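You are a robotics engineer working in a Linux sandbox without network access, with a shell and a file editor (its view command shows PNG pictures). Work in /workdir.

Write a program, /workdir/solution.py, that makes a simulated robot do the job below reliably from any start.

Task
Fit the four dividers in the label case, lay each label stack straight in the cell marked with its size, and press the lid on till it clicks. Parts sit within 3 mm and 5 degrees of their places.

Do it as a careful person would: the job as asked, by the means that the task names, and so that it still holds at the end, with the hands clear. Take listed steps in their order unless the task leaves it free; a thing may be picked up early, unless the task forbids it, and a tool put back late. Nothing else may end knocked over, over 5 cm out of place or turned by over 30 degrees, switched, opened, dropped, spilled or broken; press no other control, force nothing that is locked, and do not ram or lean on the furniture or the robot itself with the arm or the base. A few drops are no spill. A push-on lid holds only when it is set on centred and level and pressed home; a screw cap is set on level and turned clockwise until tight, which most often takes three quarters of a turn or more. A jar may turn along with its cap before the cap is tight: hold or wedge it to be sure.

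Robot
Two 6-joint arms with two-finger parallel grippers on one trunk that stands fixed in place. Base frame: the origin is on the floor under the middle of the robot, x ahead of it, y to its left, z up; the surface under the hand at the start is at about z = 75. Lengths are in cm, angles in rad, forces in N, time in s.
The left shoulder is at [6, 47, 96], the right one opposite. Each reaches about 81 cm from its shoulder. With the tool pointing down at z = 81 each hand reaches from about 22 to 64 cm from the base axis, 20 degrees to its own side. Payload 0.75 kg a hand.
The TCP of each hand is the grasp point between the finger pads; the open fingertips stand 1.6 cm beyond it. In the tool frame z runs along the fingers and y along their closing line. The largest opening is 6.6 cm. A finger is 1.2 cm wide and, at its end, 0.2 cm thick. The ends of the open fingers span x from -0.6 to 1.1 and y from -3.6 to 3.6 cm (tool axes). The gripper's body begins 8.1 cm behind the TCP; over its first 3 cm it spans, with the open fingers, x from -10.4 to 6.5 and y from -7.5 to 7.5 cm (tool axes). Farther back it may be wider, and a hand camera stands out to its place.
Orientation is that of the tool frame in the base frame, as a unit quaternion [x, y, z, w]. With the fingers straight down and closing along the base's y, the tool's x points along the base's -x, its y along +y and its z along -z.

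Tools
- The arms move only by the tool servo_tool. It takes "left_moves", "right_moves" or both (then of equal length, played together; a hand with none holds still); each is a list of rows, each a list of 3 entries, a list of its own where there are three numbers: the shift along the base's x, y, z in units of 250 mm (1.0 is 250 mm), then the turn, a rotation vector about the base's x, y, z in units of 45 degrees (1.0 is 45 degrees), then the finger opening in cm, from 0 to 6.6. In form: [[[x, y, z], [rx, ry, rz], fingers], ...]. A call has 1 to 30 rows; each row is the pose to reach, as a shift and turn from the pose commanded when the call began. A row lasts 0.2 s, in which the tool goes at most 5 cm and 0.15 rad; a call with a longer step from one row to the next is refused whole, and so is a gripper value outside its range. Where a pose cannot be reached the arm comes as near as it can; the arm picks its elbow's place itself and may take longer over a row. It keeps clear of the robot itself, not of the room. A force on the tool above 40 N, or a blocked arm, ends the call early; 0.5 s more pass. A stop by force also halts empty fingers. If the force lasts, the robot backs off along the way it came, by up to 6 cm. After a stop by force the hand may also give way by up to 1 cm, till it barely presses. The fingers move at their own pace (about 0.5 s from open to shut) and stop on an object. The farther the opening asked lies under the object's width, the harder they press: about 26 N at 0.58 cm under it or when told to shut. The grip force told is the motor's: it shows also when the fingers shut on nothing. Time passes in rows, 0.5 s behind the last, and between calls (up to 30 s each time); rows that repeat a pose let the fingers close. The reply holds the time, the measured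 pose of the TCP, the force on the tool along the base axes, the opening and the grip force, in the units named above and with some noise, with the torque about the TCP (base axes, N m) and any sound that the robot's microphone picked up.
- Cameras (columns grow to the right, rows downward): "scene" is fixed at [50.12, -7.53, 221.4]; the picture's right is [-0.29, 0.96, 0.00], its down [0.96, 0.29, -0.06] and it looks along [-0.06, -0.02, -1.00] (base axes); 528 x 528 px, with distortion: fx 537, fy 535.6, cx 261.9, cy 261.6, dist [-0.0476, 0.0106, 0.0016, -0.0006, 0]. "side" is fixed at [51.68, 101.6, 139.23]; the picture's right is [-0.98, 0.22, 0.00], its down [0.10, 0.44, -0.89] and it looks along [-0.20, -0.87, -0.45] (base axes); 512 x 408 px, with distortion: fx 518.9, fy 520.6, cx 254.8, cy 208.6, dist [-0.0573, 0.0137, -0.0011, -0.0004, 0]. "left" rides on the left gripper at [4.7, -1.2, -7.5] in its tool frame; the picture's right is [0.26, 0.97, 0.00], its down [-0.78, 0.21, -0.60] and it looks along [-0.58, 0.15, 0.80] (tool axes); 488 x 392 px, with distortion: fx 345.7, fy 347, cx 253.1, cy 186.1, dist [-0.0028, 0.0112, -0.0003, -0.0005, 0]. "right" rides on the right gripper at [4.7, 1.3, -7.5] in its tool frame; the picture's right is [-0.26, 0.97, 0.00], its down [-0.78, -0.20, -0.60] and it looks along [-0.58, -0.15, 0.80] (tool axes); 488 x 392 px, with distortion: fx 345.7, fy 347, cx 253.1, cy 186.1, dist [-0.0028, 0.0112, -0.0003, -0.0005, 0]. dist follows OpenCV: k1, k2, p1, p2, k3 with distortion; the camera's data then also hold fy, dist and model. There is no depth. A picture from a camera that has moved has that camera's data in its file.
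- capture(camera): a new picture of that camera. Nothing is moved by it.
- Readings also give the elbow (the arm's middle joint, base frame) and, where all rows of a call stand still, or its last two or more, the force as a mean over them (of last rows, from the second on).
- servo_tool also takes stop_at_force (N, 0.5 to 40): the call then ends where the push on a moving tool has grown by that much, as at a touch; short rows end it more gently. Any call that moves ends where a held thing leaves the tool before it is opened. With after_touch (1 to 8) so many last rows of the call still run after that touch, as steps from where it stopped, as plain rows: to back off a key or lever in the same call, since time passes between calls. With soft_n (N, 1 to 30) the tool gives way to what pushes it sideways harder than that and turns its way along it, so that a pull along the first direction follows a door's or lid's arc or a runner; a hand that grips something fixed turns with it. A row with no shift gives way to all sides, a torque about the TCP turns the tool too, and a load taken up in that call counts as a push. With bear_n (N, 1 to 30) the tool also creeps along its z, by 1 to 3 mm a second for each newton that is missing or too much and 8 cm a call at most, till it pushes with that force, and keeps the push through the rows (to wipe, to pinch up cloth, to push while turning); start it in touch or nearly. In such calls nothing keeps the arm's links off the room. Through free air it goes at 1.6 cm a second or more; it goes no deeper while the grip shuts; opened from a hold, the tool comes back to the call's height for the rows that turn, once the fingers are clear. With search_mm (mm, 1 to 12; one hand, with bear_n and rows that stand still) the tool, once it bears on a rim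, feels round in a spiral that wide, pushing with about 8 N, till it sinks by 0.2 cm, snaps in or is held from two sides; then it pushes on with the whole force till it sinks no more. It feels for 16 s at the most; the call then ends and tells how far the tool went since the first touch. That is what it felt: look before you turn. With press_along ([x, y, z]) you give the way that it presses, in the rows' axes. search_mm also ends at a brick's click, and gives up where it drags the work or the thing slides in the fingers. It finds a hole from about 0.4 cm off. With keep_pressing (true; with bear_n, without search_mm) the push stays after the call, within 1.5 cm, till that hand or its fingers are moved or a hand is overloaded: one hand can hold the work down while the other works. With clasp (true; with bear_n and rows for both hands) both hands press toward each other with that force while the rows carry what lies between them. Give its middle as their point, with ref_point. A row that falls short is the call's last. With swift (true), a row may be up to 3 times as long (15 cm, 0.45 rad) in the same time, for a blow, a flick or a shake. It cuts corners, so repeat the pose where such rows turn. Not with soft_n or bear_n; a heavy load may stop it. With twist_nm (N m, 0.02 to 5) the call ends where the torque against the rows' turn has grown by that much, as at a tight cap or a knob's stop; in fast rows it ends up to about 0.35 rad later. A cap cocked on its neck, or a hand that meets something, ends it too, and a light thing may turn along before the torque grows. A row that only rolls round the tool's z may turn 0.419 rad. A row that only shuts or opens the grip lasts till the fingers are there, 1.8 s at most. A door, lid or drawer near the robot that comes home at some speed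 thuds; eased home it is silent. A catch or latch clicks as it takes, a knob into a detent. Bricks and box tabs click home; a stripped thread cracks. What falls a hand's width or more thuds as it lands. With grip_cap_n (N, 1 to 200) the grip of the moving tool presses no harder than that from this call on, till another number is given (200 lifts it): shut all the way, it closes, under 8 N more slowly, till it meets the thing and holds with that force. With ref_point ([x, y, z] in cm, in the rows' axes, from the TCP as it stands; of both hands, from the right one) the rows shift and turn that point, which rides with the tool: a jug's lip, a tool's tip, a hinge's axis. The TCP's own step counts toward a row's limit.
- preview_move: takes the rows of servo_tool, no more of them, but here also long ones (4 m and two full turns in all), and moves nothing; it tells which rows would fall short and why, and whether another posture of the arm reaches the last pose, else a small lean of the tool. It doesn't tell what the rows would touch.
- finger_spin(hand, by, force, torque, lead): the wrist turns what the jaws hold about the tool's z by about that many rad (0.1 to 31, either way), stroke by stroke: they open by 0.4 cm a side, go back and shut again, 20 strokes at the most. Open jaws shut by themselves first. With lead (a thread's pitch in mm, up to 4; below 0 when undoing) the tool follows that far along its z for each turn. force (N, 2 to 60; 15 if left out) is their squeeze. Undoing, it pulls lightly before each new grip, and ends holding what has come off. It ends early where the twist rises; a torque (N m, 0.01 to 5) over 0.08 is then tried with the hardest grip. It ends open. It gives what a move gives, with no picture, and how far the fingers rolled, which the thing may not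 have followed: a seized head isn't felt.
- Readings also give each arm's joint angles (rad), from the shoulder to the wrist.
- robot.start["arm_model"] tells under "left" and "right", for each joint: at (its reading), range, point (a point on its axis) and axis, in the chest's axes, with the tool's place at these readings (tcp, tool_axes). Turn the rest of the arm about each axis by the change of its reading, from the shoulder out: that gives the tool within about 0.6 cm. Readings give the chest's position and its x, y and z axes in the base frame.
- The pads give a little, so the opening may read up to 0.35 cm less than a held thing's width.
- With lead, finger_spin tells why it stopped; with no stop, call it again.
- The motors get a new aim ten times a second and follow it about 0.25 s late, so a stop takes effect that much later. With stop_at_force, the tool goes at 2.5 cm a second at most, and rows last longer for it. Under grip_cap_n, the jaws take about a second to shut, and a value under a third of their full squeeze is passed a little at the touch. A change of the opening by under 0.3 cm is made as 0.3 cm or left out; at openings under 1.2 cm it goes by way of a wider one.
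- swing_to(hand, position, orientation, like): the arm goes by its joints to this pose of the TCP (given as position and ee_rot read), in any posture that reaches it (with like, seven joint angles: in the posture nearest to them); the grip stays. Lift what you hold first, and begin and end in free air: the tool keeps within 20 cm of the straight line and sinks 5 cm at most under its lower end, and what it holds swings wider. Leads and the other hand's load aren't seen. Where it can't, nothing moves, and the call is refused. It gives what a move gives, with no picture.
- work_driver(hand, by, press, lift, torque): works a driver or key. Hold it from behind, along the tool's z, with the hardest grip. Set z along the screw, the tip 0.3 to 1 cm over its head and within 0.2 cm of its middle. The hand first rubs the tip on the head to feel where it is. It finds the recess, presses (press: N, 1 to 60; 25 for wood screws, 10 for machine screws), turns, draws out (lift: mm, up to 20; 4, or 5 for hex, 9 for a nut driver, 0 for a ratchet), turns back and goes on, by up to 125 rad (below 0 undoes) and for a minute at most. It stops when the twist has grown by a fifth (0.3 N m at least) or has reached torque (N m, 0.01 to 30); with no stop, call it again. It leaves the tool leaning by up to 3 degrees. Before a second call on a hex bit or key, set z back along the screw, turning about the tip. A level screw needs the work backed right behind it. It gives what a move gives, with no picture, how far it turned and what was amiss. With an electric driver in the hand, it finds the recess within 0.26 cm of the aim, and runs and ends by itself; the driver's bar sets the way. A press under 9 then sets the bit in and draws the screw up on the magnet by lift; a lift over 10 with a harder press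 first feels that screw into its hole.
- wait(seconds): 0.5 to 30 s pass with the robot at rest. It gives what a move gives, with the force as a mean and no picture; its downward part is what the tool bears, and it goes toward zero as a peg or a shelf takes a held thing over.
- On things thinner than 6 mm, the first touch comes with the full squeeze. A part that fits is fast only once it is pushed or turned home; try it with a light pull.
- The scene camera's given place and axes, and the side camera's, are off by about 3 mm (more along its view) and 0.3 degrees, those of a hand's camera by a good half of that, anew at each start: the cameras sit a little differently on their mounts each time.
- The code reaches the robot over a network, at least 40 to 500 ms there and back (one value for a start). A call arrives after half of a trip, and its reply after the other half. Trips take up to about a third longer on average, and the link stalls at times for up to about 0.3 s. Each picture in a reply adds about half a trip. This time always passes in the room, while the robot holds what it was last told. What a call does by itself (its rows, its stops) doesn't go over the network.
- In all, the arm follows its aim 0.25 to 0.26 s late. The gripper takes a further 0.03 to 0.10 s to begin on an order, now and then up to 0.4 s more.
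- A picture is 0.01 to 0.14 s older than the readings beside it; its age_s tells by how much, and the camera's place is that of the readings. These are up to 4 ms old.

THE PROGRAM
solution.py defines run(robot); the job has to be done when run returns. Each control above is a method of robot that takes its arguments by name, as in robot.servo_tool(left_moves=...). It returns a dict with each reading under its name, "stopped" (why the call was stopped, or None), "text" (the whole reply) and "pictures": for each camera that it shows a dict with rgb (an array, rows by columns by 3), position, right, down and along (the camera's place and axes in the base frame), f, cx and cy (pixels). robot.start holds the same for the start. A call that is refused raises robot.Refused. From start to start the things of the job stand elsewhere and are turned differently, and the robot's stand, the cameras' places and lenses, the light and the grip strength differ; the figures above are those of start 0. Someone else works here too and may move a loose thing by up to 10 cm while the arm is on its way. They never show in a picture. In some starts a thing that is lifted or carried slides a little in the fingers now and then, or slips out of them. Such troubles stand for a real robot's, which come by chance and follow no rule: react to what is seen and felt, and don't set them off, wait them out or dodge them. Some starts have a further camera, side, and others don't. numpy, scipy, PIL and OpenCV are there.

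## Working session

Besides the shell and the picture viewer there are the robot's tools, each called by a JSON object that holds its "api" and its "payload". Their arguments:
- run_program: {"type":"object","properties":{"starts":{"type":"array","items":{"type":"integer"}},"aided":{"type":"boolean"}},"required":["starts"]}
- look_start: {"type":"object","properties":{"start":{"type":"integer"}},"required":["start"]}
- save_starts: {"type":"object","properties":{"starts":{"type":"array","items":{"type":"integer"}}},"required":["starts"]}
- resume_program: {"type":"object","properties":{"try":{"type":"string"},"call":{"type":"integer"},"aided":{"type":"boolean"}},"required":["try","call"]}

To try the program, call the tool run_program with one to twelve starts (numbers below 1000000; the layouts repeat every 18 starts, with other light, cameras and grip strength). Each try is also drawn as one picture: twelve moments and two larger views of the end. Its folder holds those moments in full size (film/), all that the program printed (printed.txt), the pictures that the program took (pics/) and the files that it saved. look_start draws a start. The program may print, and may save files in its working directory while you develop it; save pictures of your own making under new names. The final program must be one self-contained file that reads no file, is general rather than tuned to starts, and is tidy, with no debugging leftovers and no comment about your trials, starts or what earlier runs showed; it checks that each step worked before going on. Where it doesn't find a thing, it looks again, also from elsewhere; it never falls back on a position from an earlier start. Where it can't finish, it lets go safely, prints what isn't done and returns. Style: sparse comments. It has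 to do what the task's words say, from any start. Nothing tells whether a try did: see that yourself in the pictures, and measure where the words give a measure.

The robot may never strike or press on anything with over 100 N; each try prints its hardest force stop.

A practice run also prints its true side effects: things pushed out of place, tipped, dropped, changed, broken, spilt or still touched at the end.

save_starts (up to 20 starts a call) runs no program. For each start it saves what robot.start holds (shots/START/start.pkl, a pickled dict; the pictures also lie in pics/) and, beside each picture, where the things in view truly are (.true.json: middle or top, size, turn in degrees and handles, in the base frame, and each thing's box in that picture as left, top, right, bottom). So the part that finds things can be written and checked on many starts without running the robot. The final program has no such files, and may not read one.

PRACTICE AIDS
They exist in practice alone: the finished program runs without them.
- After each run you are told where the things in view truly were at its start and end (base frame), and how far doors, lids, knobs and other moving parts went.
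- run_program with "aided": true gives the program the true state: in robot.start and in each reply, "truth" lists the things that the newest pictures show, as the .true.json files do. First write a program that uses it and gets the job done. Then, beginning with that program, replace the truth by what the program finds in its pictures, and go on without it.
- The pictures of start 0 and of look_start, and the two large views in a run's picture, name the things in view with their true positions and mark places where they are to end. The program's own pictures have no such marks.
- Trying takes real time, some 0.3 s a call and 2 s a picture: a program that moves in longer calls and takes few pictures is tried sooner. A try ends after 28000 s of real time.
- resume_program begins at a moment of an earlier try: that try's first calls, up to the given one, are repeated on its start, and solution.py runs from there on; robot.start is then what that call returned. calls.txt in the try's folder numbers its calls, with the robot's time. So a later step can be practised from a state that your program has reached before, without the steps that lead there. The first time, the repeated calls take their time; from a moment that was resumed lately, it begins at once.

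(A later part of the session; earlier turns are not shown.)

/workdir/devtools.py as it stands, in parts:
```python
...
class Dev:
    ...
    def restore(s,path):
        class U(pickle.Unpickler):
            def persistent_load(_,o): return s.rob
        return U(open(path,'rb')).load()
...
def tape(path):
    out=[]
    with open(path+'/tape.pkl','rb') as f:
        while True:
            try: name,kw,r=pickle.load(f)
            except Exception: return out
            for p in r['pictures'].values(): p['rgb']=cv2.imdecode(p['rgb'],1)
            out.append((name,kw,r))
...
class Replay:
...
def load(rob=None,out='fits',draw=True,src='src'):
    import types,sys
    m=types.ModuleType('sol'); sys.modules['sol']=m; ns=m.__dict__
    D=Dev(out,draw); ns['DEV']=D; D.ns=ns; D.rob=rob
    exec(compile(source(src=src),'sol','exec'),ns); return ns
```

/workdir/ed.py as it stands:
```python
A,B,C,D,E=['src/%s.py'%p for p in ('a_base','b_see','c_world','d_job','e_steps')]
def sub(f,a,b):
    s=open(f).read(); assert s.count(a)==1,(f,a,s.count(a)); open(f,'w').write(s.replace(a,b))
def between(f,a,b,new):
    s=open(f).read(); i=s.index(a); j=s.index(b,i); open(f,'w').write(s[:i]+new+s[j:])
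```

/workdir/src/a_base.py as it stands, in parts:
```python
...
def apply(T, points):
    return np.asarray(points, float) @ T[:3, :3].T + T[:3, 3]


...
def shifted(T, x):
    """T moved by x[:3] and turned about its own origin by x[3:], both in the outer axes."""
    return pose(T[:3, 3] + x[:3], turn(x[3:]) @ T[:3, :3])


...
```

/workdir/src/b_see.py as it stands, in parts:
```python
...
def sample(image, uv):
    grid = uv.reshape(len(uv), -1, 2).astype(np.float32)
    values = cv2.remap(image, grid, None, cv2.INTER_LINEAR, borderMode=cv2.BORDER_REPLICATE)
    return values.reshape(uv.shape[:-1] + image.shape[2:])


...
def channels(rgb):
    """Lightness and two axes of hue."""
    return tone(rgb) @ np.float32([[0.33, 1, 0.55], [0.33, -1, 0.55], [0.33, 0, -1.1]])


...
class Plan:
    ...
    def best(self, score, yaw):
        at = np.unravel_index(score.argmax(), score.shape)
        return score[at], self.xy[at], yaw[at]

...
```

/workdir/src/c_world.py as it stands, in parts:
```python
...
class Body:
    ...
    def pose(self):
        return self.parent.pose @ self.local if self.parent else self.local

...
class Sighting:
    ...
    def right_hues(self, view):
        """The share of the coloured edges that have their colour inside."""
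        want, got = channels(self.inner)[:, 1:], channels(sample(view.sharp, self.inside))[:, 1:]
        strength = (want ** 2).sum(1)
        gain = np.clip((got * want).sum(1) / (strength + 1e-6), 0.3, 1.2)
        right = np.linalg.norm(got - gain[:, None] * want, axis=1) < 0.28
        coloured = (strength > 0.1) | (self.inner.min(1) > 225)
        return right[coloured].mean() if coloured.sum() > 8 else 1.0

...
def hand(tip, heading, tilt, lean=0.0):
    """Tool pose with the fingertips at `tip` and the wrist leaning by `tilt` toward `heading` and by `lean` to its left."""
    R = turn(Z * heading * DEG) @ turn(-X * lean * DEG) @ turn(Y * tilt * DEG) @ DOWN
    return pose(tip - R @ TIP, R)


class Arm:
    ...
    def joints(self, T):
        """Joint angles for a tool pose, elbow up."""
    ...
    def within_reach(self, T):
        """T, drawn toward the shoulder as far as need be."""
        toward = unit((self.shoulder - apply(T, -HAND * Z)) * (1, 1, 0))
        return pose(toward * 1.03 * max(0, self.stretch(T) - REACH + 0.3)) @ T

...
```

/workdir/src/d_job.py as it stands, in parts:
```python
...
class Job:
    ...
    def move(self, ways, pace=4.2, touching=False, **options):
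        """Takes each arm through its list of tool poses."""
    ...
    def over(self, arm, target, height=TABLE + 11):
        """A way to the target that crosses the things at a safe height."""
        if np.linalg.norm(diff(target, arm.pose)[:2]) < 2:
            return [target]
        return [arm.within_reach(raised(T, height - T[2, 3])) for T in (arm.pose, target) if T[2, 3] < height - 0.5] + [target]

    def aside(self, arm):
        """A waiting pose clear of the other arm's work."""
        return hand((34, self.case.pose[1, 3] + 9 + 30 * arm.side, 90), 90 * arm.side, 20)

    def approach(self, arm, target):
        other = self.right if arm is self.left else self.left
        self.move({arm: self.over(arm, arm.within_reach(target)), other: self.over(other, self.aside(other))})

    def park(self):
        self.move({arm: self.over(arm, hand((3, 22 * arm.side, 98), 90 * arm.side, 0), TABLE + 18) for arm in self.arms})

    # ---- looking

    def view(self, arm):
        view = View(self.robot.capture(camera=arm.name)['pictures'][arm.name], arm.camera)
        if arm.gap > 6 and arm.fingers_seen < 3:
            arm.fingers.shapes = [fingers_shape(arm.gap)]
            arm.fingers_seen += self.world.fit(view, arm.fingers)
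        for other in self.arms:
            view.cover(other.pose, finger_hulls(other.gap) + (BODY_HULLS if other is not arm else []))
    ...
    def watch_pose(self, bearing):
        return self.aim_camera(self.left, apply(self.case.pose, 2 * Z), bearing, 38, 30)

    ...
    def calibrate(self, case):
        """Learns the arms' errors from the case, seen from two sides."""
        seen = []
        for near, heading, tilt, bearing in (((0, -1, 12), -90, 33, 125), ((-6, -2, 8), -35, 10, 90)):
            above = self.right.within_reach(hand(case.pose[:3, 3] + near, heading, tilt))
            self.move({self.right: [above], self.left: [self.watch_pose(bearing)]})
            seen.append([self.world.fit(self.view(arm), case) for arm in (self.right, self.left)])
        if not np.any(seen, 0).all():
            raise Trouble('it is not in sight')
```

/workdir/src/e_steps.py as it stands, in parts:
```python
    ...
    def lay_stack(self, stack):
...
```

View /workdir/m1.png

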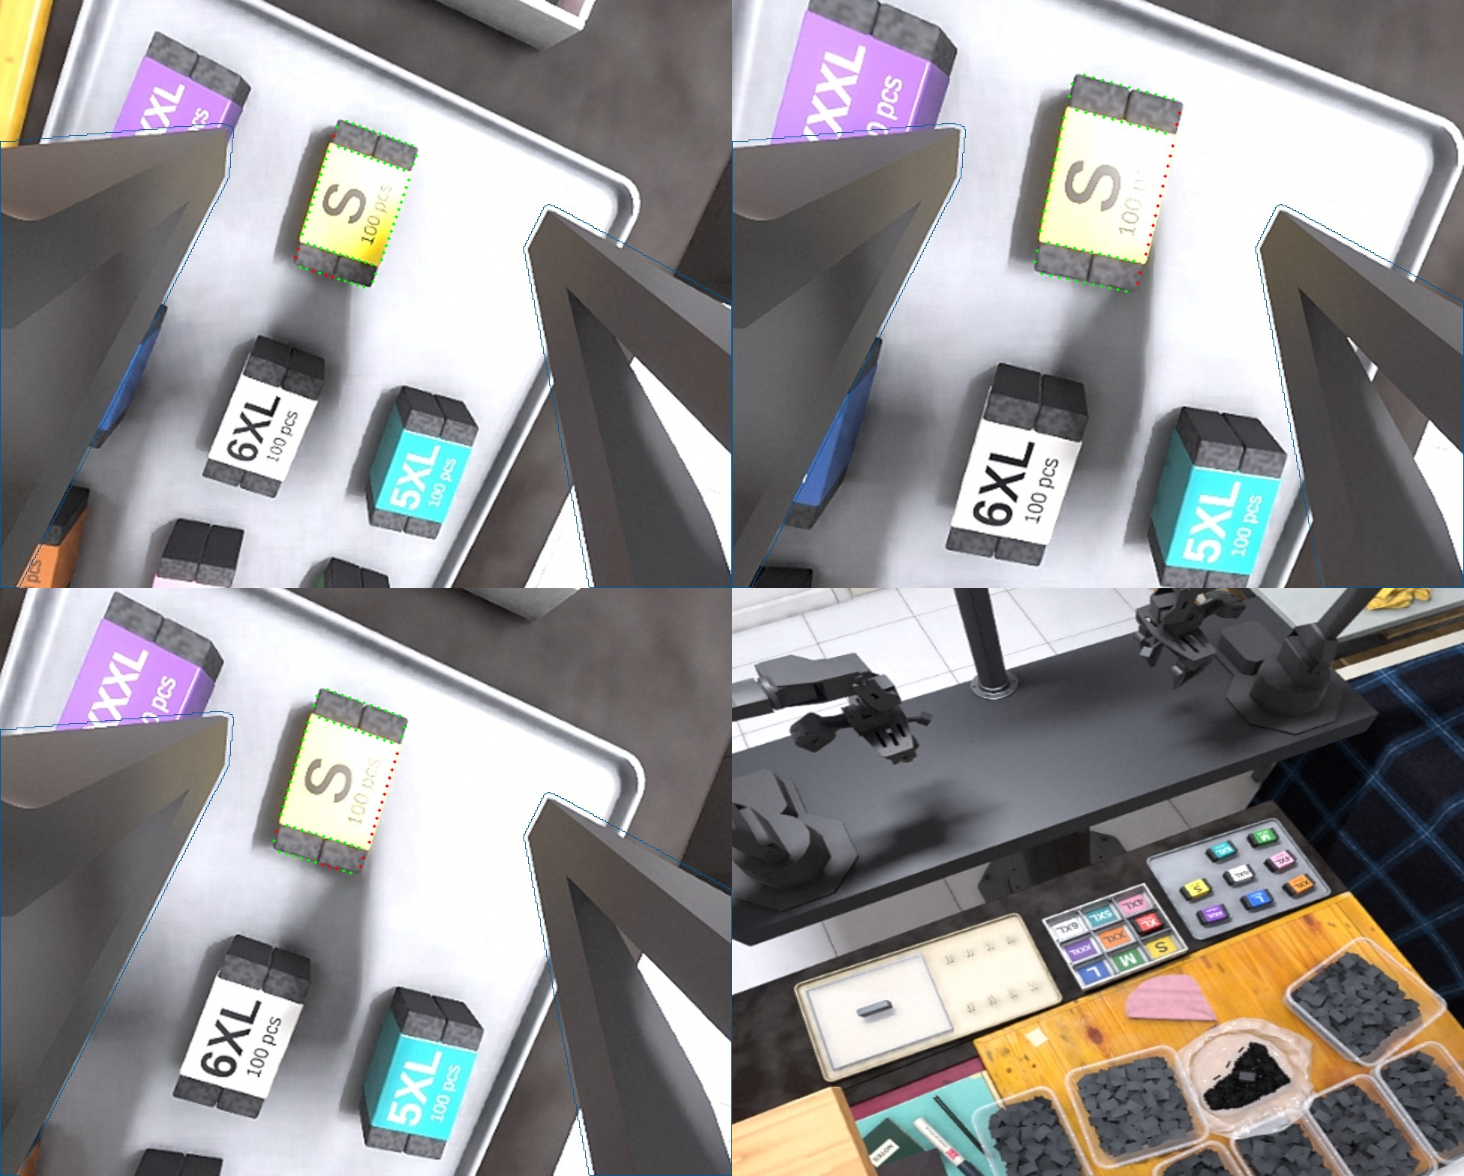

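```bash
cd /workdir && export OMP_NUM_THREADS=1 && cp -r src src_029 && python - <<'E'
from ed import *
between(C,"        want, got = channels(self.inner)","        right = np.linalg",'''        rgb = sample(view.sharp, self.inside)
        want, got = channels(self.inner)[:, 1:], channels(rgb)[:, 1:]
        strength = (want ** 2).sum(1)
        bleached = (rgb.max(1) > 245) & (self.inner.max(1) > 220)
        gain = np.clip((got * want).sum(1) / (strength + 1e-6), 0.3 * ~bleached, 1.2)
''')
sub(D,"hand((3, 22 * arm.side, 98), 90 * arm.side, 0)","hand((3, 22 * arm.side, 98), 55 * arm.side, 0)")
E
cat > t51.py <<'E'
import devtools,numpy as np,cv2,sys
d='runs/029_start3014'
rob=devtools.Replay(d); ns=devtools.load(rob,'/tmp/fits'); globals().update({k:v for k,v in ns.items() if not k.startswith('__')})
DEV.quiet=True
job=DEV.restore(d+'/job205.pkl'); rob.n=205
for h in (90,55):
    print([a.joints(hand((3,22*a.side,98),h*a.side,0)) for a in job.arms])
try: job.lay_stack(job.stacks[2])
except (devtools.End,Trouble) as e: print(e)
E
python t51.py
cat > t52.py <<'E'
# least distance between the two hands along the recorded commands
import devtools,numpy as np,sys,glob,pickle,itertools
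from scipy.spatial.distance import cdist
ns=devtools.load(None,'/tmp/fits'); globals().update({k:v for k,v in ns.items() if not k.startswith('__')})
pts=[]
for rg in (((-3.5,3.5),(-7.5,7.5),(-12,-6)),((-10.4,6.5),(-2.8,2.8),(-14,-7.5)),((-4,4),(-4,4),(-24,-10)),((-1,1),(-3.6,3.6),(-6,1.7))):
    pts+=list(itertools.product(*[np.linspace(a,b,int((b-a)/2.5)+2) for a,b in rg]))
pts=np.array(pts)
def P(r,n): return pose(r[n+'_position'],Rotation.from_quat(r[n+'_ee_rot']).as_matrix())
for d in sorted(glob.glob(f'runs/{sys.argv[1]}*')):
    res=[]; f=open(d+'/tape.pkl','rb'); n=-1
    while True:
        try: name,kw,r=pickle.load(f)
        except Exception: break
        n+=1
        if name=='servo_tool':
            T={s:P(last,s) for s in ('left','right')}; m=len(kw.get('left_moves') or kw.get('right_moves')); best=(99,0)
            for k in list(range(0,m,2))+[m-1]:
                U={s:shifted(T[s],np.r_[np.array(kw[s+'_moves'][k][0])*25,np.array(kw[s+'_moves'][k][1])*np.pi/4]) if s+'_moves' in kw else T[s] for s in T}
                if np.linalg.norm(U['left'][:3,3]-U['right'][:3,3])<35: best=min(best,(cdist(apply(U['left'],pts),apply(U['right'],pts)).min(),k))
            res.append((round(best[0],1),n,f'{best[1]}/{m}',len([k for k in kw if 'moves' in k])))
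        if 'left_position' in r: last=r
    print(d[5:],sorted(res)[:5],flush=True)
E
python t52.py '02[89]' | sed 's/np.float64//g'
```

```text
[array([ 1.69, -0.34,  2.13, -0.  ,  1.35, -3.02]), array([ 1.69, -0.34,  2.13,  0.  ,  1.35, -3.02])]
[array([ 1.68, -0.34,  2.13, -0.  ,  1.35,  2.64]), array([ 1.68, -0.34,  2.13,  0.  ,  1.35,  2.64])]
  fit1 l S n76 share 0.77 0.65 rms 0.44 sur 4 hue 1.00 
  fit2 l S n76 share 0.36 0.22 rms 0.70 sur 4 hue 1.00 FAIL
  fit3 l S n76 share 0.56 0.32 rms 0.42 sur 6 hue 0.96 
  fit4 l S n76 share 0.84 0.77 rms 0.61 sur 4 hue 1.00 
  fit5 l S n76 share 0.75 0.50 rms 0.46 sur 0 hue 1.00 
  pick true-est [-0.52  0.49]
diverged at 215: servo_tool None vs capture scene
028_start3000 [((2.2), 435, '25/26', 2), ((2.8), 454, '2/30', 2), ((2.9), 437, '0/7', 2), ((4.0), 453, '4/5', 1), ((4.2), 9, '2/30', 2)]
028_start3001 [((2.2), 433, '2/30', 2), ((3.0), 416, '24/26', 2), ((3.1), 418, '0/7', 2), ((3.4), 432, '4/5', 1), ((4.0), 9, '2/30', 2)]
028_start3002 [((1.3), 514, '4/30', 2), ((1.5), 9, '4/30', 2), ((3.4), 496, '25/26', 2), ((3.5), 498, '0/6', 2), ((3.7), 513, '4/5', 1)]
028_start3003 [((2.0), 381, '2/30', 2), ((2.2), 364, '25/26', 2), ((2.6), 380, '4/5', 1), ((3.1), 366, '0/8', 2), ((3.1), 378, '0/1', 1)]
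028_start3004 [((1.3), 540, '4/30', 2), ((3.0), 9, '4/30', 2), ((4.2), 527, '25/26', 2), ((4.7), 529, '0/6', 2), ((5.5), 539, '4/5', 1)]
028_start3005 [((3.8), 329, '2/3', 1), ((3.8), 332, '4/5', 1), ((4.0), 327, '2/3', 1), ((4.0), 330, '0/2', 1), ((4.1), 331, '0/2', 1)]
028_start3006 [((2.0), 460, '4/30', 2), ((3.2), 9, '4/30', 2), ((3.8), 439, '25/26', 2), ((4.3), 441, '0/6', 2), ((4.5), 459, '4/5', 1)]
028_start3007 [((2.5), 434, '2/7', 2), ((3.1), 451, '2/30', 2), ((3.7), 432, '25/26', 2), ((4.0), 450, '4/5', 1), ((4.3), 9, '2/30', 2)]
028_start3008 [((0.6), 35, '6/30', 2), ((5.3), 9, '2/30', 2), ((5.6), 6, '8/9', 2), ((8.9), 3, '24/25', 2), ((12.5), 33, '24/30', 2)]
029_start3008 [((0.4), 227, '4/30', 2), ((0.6), 5, '10/30', 2), ((2.5), 226, '29/30', 2), ((3.3), 4, '29/30', 2), ((3.6), 417, '24/26', 2)]
029_start3009 [((0.2), 6, '8/28', 2), ((0.6), 5, '29/30', 2), ((2.7), 432, '25/26', 2), ((2.9), 434, '0/6', 2), ((3.7), 449, '4/5', 1)]
029_start3010 [((0.2), 5, '29/30', 2), ((0.2), 6, '2/30', 2), ((0.3), 10, '0/17', 2), ((0.4), 7, '0/3', 2), ((3.1), 1, '16/30', 2)]
029_start3011 [((0.2), 4, '29/30', 2), ((0.3), 5, '20/30', 2), ((2.2), 12, '4/30', 2), ((3.1), 500, '4/30', 2), ((3.2), 483, '25/26', 2)]
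029_start3012 [((2.2), 6, '8/30', 2), ((3.0), 13, '4/30', 2), ((3.4), 5, '29/30', 2), ((3.5), 430, '4/30', 2), ((4.0), 414, '2/7', 2)]
029_start3013 [((0.2), 5, '28/30', 2), ((0.2), 11, '28/30', 2), ((0.4), 8, '28/30', 2), ((1.7), 1, '14/30', 2), ((1.7), 6, '0/27', 2)]
029_start3014 [((0.3), 5, '6/30', 2), ((0.8), 4, '29/30', 2), ((3.6), 12, '4/30', 2), ((4.7), 9, '9/10', 2), ((7.2), 6, '0/5', 2)]
029_start3015 [((0.2), 6, '6/28', 2), ((0.3), 5, '22/30', 2), ((1.8), 315, '2/5', 1), ((2.0), 308, '13/14', 2), ((2.1), 310, '2/3', 1)]
029_start3016 [((0.3), 6, '8/30', 2), ((0.7), 5, '29/30', 2), ((4.0), 502, '4/5', 1), ((4.3), 487, '2/6', 2), ((4.3), 500, '0/1', 1)]
029_start3017 [((0.2), 5, '26/30', 2), ((0.3), 6, '10/30', 2), ((2.4), 487, '25/26', 2), ((2.6), 489, '0/6', 2), ((2.6), 503, '4/30', 2)]
```

```bash
cd /workdir && python - <<'E'
from ed import *
between(D,"    def aside(self, arm):","    # ---- looking",'''    def aside(self, arm, busy):
        """A waiting pose clear of the case and of the place where the other hand is busy."""
        y = 32 + max(arm.side * T[1, 3] for T in (self.case.pose, busy))
        return hand((34, arm.side * y, 90), 90 * arm.side, 20)

    def approach(self, arm, target):
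        other = self.right if arm is self.left else self.left
        self.move({arm: self.over(arm, arm.within_reach(target)), other: self.over(other, self.aside(other, target))})

    def park(self):
        """Takes the hands out of the scene camera's way, one after the other."""
        for arm in self.arms:
            self.go(arm, *self.over(arm, hand((3, 22 * arm.side, 98), 55 * arm.side, 0), TABLE + 18))

''')
sub(D,"""            above = self.right.within_reach(hand(case.pose[:3, 3] + near, heading, tilt))
            self.move({self.right: [above], self.left: [self.watch_pose(bearing)]})
""","""            self.go(self.right, self.right.within_reach(hand(case.pose[:3, 3] + near, heading, tilt)))
            self.go(self.left, self.watch_pose(bearing))
""")
sub(D,"bearing, 38, 30)","bearing, 38, 31.5)")
E
for x in "3016 c322" "3013 c214" "3010 c233"; do set -- $x; echo "### $x"; sed -n "/^$2 ==/,/trouble at/p" runs/029_start$1/log.txt | grep -v "finge" | cut -c1-135 | tail -26; done
```

```text
### 3016 c322
  t523 c341 r n3 [34.9  0.4 78.7] err [ 0.3 -0.6  0.3] [-0.1  0.1 -0.3] F [-2. -3.  1.] g 3.85  
  t525 c342 r n1 [35.   0.6 78.7] err [0. 0. 0.] [0. 0. 0.] F [-2. -2.  2.] g 2.64  
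  t526 c343 r n5 [35.1  0.7 81.3] err [ 1.3  0.8 -3.5] [-0.2  0.1 -0.1] F [ 1.  1. -3.] g 2.64  
  t529 c344 r n8 [ 48.7 -16.5  84.3] err [-2.2  2.5  1.2] [0.5 0.6 0.1] F [ 6.  4. -2.] g 2.64  
  fit107 r case n155 share 0.90 0.73 rms 0.25 sur 2 hue 1.00 
  fit108 r L n29 share 0.90 0.86 rms 0.49 sur 0 hue 1.00 
  rel [-0.36  6.46  5.55  0.5   0.66  0.15] true [-0.31  6.47  5.6 ] 0 1
  t530 c346 r n2 [ 49.  -23.1  84.5] err [ 2.  -1.6  2.8] [ 0.3  0.  -0.2] F [ 6.  4. -1.] g 2.64  
  t532 c347 r n5 [ 48.5 -22.9  81.9] err [-2.4  0.4  1.8] [0.5 0.  0.3] F [0. 0. 1.] g 2.64  
  t533 c348 r n2 [ 48.8 -22.9  81.8] err [0.3 0.  0.9] [-0.  -0.4  0.1] F [-5. -2.  0.] g 2.64  
  fit109 r case n48 share 0.95 0.87 rms 0.35 sur 0 hue 1.00 
  fit110 r L n28 share 0.97 0.85 rms 0.45 sur 0 hue 1.00 
  rel [ 0.11 -0.    3.09  0.18 -0.47  0.16] true [ 0.12 -0.02  3.1 ] 0 1
  t535 c350 r n4 [ 48.7 -22.9  79.9] err [-0.3 -0.4  0.4] [-0.1 -0.3  0.2] F [ 2. -0.  2.] g 2.64  
  t536 c351 r n2 [ 48.9 -22.9  79. ] err [1.3 0.2 0.6] [-0.1 -0.2 -0. ] F [-3. -2.  2.] g 2.64  
  t537 c352 r n2 [ 48.9 -22.8  79. ] err [2.  0.5 1.3] [ 0.3 -0.1 -0.1] F [ 1. -0.  6.] g 2.64  
    trim 2 [0.02 0.05] 0.08
  down [ 0.03 -0.01  0.24  0.09  0.27 -0.08] 0.12
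  t540 c355 r n1 [ 48.2 -23.2  78.6] err [0. 0. 0.] [0. 0. 0.] F [1. 1. 1.] g 3.06  
  t542 c356 r n5 [ 48.2 -23.2  81.3] err [-0.1 -0.3 -2.8] [-0.2  0.4 -0.4] F [ 1.  1. -2.] g 3.06  
  t543 c357 r n3 [ 48.2 -18.9  84.4] err [-0.3  0.1  0.7] [-0.2 -0.1  0.3] F [-4. -2.  0.] g 6.56  
  fit111 r case n250 share 0.94 0.91 rms 0.19 sur 1 hue 1.00 
  fit112 r L n46 share 1.00 1.00 rms 0.17 sur 13 hue 1.00 
placed [-0.52 -0.   -0.    0.   -0.01 -0.32] true [-0.58 -0.05  0.  ] 0 0
L: it lies askew
  (trouble at call 358 )
### 3013 c214
  fit62 r S n76 share 0.70 0.50 rms 0.46 sur 1 hue 1.00 
  pick true-est [0.47 0.26]
  t381 c219 r n2 [48.3 -0.3 79.9] err [-1.4 -0.5 -2.4] [-0.   0.2 -0.2] F [-6. -6.  2.] g 3.8  
  t382 c220 r n2 [48.3 -0.1 78.5] err [-0.9  0.6 -0.2] [ 0.1  0.3 -0.1] F [-6. -5.  1.] g 3.8  
  t384 c221 r n1 [48.6 -0.  78.5] err [0. 0. 0.] [0. 0. 0.] F [-2. -1.  1.] g 2.65  
  t386 c222 r n5 [48.8 -0.1 81.1] err [ 1.6 -0.3 -3.9] [-0.3 -0.  -0.2] F [ 1.  2. -4.] g 2.65  
  t388 c223 r n5 [ 53.8 -10.5  84.4] err [0.3 0.  3.9] [ 0.2  0.1 -0. ] F [ 9.  4. -2.] g 2.65  
  fit63 r case n302 share 0.99 0.98 rms 0.21 sur 1 hue 1.00 
  fit64 r S n30 share 1.00 1.00 rms 0.24 sur 0 hue 1.00 
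  rel [ 0.02  0.    5.89  0.15  0.08 -0.27] true [0.03 0.04 5.9 ] 0 1
  t390 c225 r n5 [ 53.7 -10.5  81.8] err [-0.6  0.1  2.5] [ 0.5 -0.3 -0.2] F [1. 0. 2.] g 2.65  
  fit65 r case n233 share 0.93 0.93 rms 0.28 sur 8 hue 1.00 
  fit66 r S n30 share 1.00 1.00 rms 0.22 sur 0 hue 1.00 
  rel [-0.05 -0.02  3.12  0.62 -0.39 -0.07] true [-0.08 -0.05  3.1 ] 0 0
  t392 c227 r n4 [ 53.8 -10.3  79.6] err [ 0.3  1.7 -0.3] [ 0.  -0.4  0.2] F [-3. -2.  0.] g 2.65  
  t393 c228 r n3 [ 53.7 -10.5  79. ] err [-1.3 -0.3 -0.7] [-0.1  0.4  0.2] F [2. 2. 2.] g 2.65  
    trim 2 [0.04 0.06] 0.12
  down [ 0.06 -0.04  0.11 -0.05 -0.05 -0.12] 0.44
  t396 c231 r n1 [ 53.9 -10.6  78.6] err [0. 0. 0.] [0. 0. 0.] F [ 4.  0. -0.] g 3.06  
  t398 c232 r n5 [ 53.9 -10.5  81.5] err [ 0.8  0.8 -1.1] [-0.1  0.4 -0. ] F [ 4.  2. -3.] g 3.06  
  t399 c233 r n2 [ 53.9 -10.6  84.3] err [-0.1 -1.  -2.4] [-0.3  0.3 -0.1] F [-0.  0. -4.] g 6.6  
  fit67 r case n437 share 0.98 0.96 rms 0.24 sur 6 hue 1.00 
  fit68 r S n46 share 1.00 1.00 rms 0.16 sur 9 hue 1.00 
placed [-0.39 -0.05  0.   -0.   -0.01 -0.85] true [-0.38 -0.14  0.  ] -1 0
S: it lies askew
  (trouble at call 234 )
### 3010 c233
  pick true-est [-0.43  0.44]
  t374 c252 r n1 [43.   3.1 80.3] err [ 0.  -0.2  2.1] [ 0.2 -0.1 -0.1] F [1. 1. 2.] g 3.8  
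  t376 c253 r n4 [42.9  3.1 78.4] err [-0.9 -0.2 -1.2] [-0.3 -0.   0.1] F [-4. -6.  2.] g 3.8  
  t377 c254 r n1 [43.   3.2 78.4] err [0. 0. 0.] [0. 0. 0.] F [-4. -4.  1.] g 2.65  
  t379 c255 r n5 [43.   3.4 81.1] err [ 0.5  1.8 -2.8] [ 0.1  0.4 -0.1] F [ 0.  2. -3.] g 2.65  
  t381 c256 r n6 [56.2 -8.4 84.2] err [ 1.2 -2.4  3.3] [ 0.3 -0.2 -0.3] F [-8. -5.  1.] g 2.65  
  fit66 r case n298 share 0.92 0.87 rms 0.22 sur 1 hue 1.00 
  fit67 r S n30 share 1.00 1.00 rms 0.26 sur 0 hue 1.00 
  rel [ 0.15 -0.21  5.75  0.21 -0.13 -0.21] true [ 0.12 -0.22  5.7 ] 0 1
  t383 c258 r n5 [55.8 -8.  81.3] err [-2.9  1.4 -1.4] [-0.4  0.4  0.2] F [-5. -2.  1.] g 2.65  
  t384 c259 r n2 [56.2 -8.2 81.4] err [ 1.   0.  -0.6] [ 0.1 -0.2  0.1] F [ 4.  3. -0.] g 2.65  
  fit68 r case n230 share 0.85 0.72 rms 0.23 sur 0 hue 1.00 
  fit69 r S n30 share 0.97 0.96 rms 0.15 sur 0 hue 1.00 
  rel [ 0.09  0.04  2.94  0.25 -0.15  0.09] true [ 0.1  -0.02  2.9 ] 0 1
  t385 c261 r n4 [56.2 -8.2 79.6] err [0.9 0.1 0.6] [ 0.4 -0.4 -0. ] F [ 0. -0.  1.] g 2.65  
  t387 c262 r n3 [56.1 -8.1 79. ] err [0.3 0.9 0.5] [-0.1 -0.3 -0.1] F [-6. -5.  1.] g 2.65  
    trim 3 [-0.06  0.  ] 0.21
  down [ 0.01  0.02  0.36 -0.59 -0.12 -0.21] 0.45
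  t391 c266 r n1 [56.  -8.1 78.8] err [0. 0. 0.] [0. 0. 0.] F [2. 2. 0.] g 3.04  
  t392 c267 r n5 [55.8 -8.  81.5] err [-2.6  0.9 -3.7] [-0.3  0.8  0.4] F [ 1.  1. -4.] g 3.04  
  t393 c268 r n2 [55.9 -7.9 84.5] err [0.8 1.3 0.1] [0.2 0.  0.1] F [ 1.  1. -3.] g 6.61  
  fit70 r case n440 share 0.90 0.81 rms 0.22 sur 2 hue 1.00 
  fit71 r S n46 share 1.00 1.00 rms 0.19 sur 4 hue 1.00 
placed [-0.29  0.01  0.    0.   -0.   -0.89] true [-0.31  0.03  0.  ] -1 0
S: it lies askew
  (trouble at call 269 )
```

```bash
cd /workdir && sed -n "/^c73 ==/,/trouble at/p" runs/029_start3011/log.txt | grep -v "finge" | cut -c1-135 | tail -42
```

```text
c73 == long divider 0
  t168 c75 r n37 [ 52.5 -35.1  88.1] err [-0.7  1.4  1.6] [-1.4  2.4  0.3] F [ 4.  2. -1.] g 6.59  
  t168 c75 l n1 [34.2 33.  91.7] err [ 2.  -1.6  1.6] [-0.1 -0.4  0. ] F [ 1.  0. -1.] g 6.59  
  fit28 r short+long +short n379 share 0.82 0.82 rms 0.31 sur 1 hue 1.00 
  side true-est [-1.51 -0.5 ]
  t173 c77 r n20 [ 52.7 -23.2  83.3] err [-2.1 -0.8 -2.2] [-2.2  1.4  1. ] F [0. 0. 2.] g 6.59  
  t173 c77 l n1 [33.9 33.3 91.5] err [-1.3  1.5 -0.2] [ 0.1  0.2 -0.3] F [ 1. -1. -0.] g 6.59  
  fit29 r short+long +short n324 share 0.74 0.73 rms 0.23 sur 4 hue 1.00 
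  t176 c79 r n6 [ 52.8 -26.9  79.8] err [-1.2  1.6 -1.7] [ 0.1  0.5 -0.1] F [ 9.  3. -2.] g 6.59  
  pick true-est [-1.6  -0.49]
  t177 c80 r n2 [ 52.9 -27.3  79.1] err [-0.7 -1.8 -0.4] [-0.  -0.1  0. ] F [2. 1. 2.] g 2.05  
  t178 c81 r n3 [ 52.9 -27.   77.8] err [-0.2  0.8  2.5] [-0.2 -0.3 -0.1] F [-6. -2.  1.] g 2.05  
  t179 c82 r n1 [ 53.1 -27.2  77.8] err [ 1.1 -0.5  2.5] [ 0.2 -0.4 -0.1] F [-1. -1.  2.] g 2.05  
  t180 c83 r n1 [ 53.  -27.1  77.5] err [ 0.1  0.2 -0.1] [ 0.1  0.1 -0. ] F [-7. -3.  0.] g 2.05  
  t181 c84 r n1 [ 53.  -27.1  77.5] err [0. 0. 0.] [0. 0. 0.] F [-6. -2.  3.] g 0.22  
  t183 c85 r n5 [ 53.  -26.9  80.2] err [ 0.5  1.3 -2.8] [-0.1  0.2  0.2] F [ 0.  0. -3.] g 0.22  
  t188 c86 r n20 [44.2 -8.3 83.4] err [-0.  -2.6 -1.8] [-2.9  0.8  0.5] F [ 5.  6. -1.] g 0.22  
  fit30 r case n321 share 0.99 0.98 rms 0.19 sur 3 hue 1.00 
  held [  1.71   1.05   5.98  -0.66 -11.93   1.  ] true [1.45 1.1  4.2 ] 1 12
  t190 c88 r n6 [44.1 -8.3 80.1] err [-0.4 -2.2  1.7] [ 0.2 -0.3 -0.3] F [0. 0. 1.] g 0.22  
  t192 c89 r n4 [44.2 -7.9 78.9] err [1.  1.2 0.5] [-0.   0.1  0. ] F [-4. -2.  1.] g 0.22  
  t194 c91 r n1 [44.4 -7.8 78.8] err [ 0.9  1.6 -0.1] [ 0.2 -0.1 -0.1] F [-5. -4.  2.] g 0.22  
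  fit31 r case n181 share 0.96 0.94 rms 0.20 sur 0 hue 1.00 
  rest [-0.36  0.2  -0.04  0.13  0.53  0.  ]
  gauged [ 1.08  1.2   1.35  0.13 -9.01  0.01] true [0.94 1.28 0.  ] 0 9
  t196 c93 r n4 [44.2 -7.3 79. ] err [-0.   2.  -1.7] [-0.1  0.  -0. ] F [-4. -4.  1.] g 0.22  
  t198 c94 r n4 [44.4 -6.6 79.3] err [ 2.1 -2.4  1.2] [ 0.1  0.  -0.1] F [-5. -5.  0.] g 0.22  
  fit32 r case n189 share 0.94 0.86 rms 0.17 sur 2 hue 1.00 
  pushed [ 0.16  1.17  1.88  0.03 -8.97  0.32] true [0.07 1.15 0.6 ] 1 9
  case went -0.29 -0.03
  t200 c96 r n6 [43.3 -7.3 80.2] err [ 0.6 -0.6  0.8] [-0.1  0.2 -0.4] F [ 6.  4. -2.] g 0.22  
  t202 c97 r n5 [43.3 -6.1 80.3] err [ 0.4 -0.6  1.7] [0.1 0.2 0.2] F [-4. -5.  0.] g 0.22  
  fit33 r case n205 share 0.96 0.92 rms 0.26 sur 0 hue 1.00 
  pushed [-0.43  0.04  2.86 -0.17 -2.15  0.2 ] true [-0.37  0.03  2.6 ] 0 2
  case went -0.06 0.38
  t203 c99 r n2 [43.3 -5.7 80.3] err [ 0.4 -0.7  1.5] [0.2 0.1 0.2] F [-4. -5.  1.] g 0.22  
  fit34 r case n213 share 1.00 0.99 rms 0.25 sur 0 hue 1.00 
  pushed [-0.47  0.04  2.85 -0.14 -2.07  0.26] true [-0.77  0.01  2.6 ] 1 2
  case went -0.0 0.8
long divider: it does not meet the wall
  (trouble at call 100 )
```

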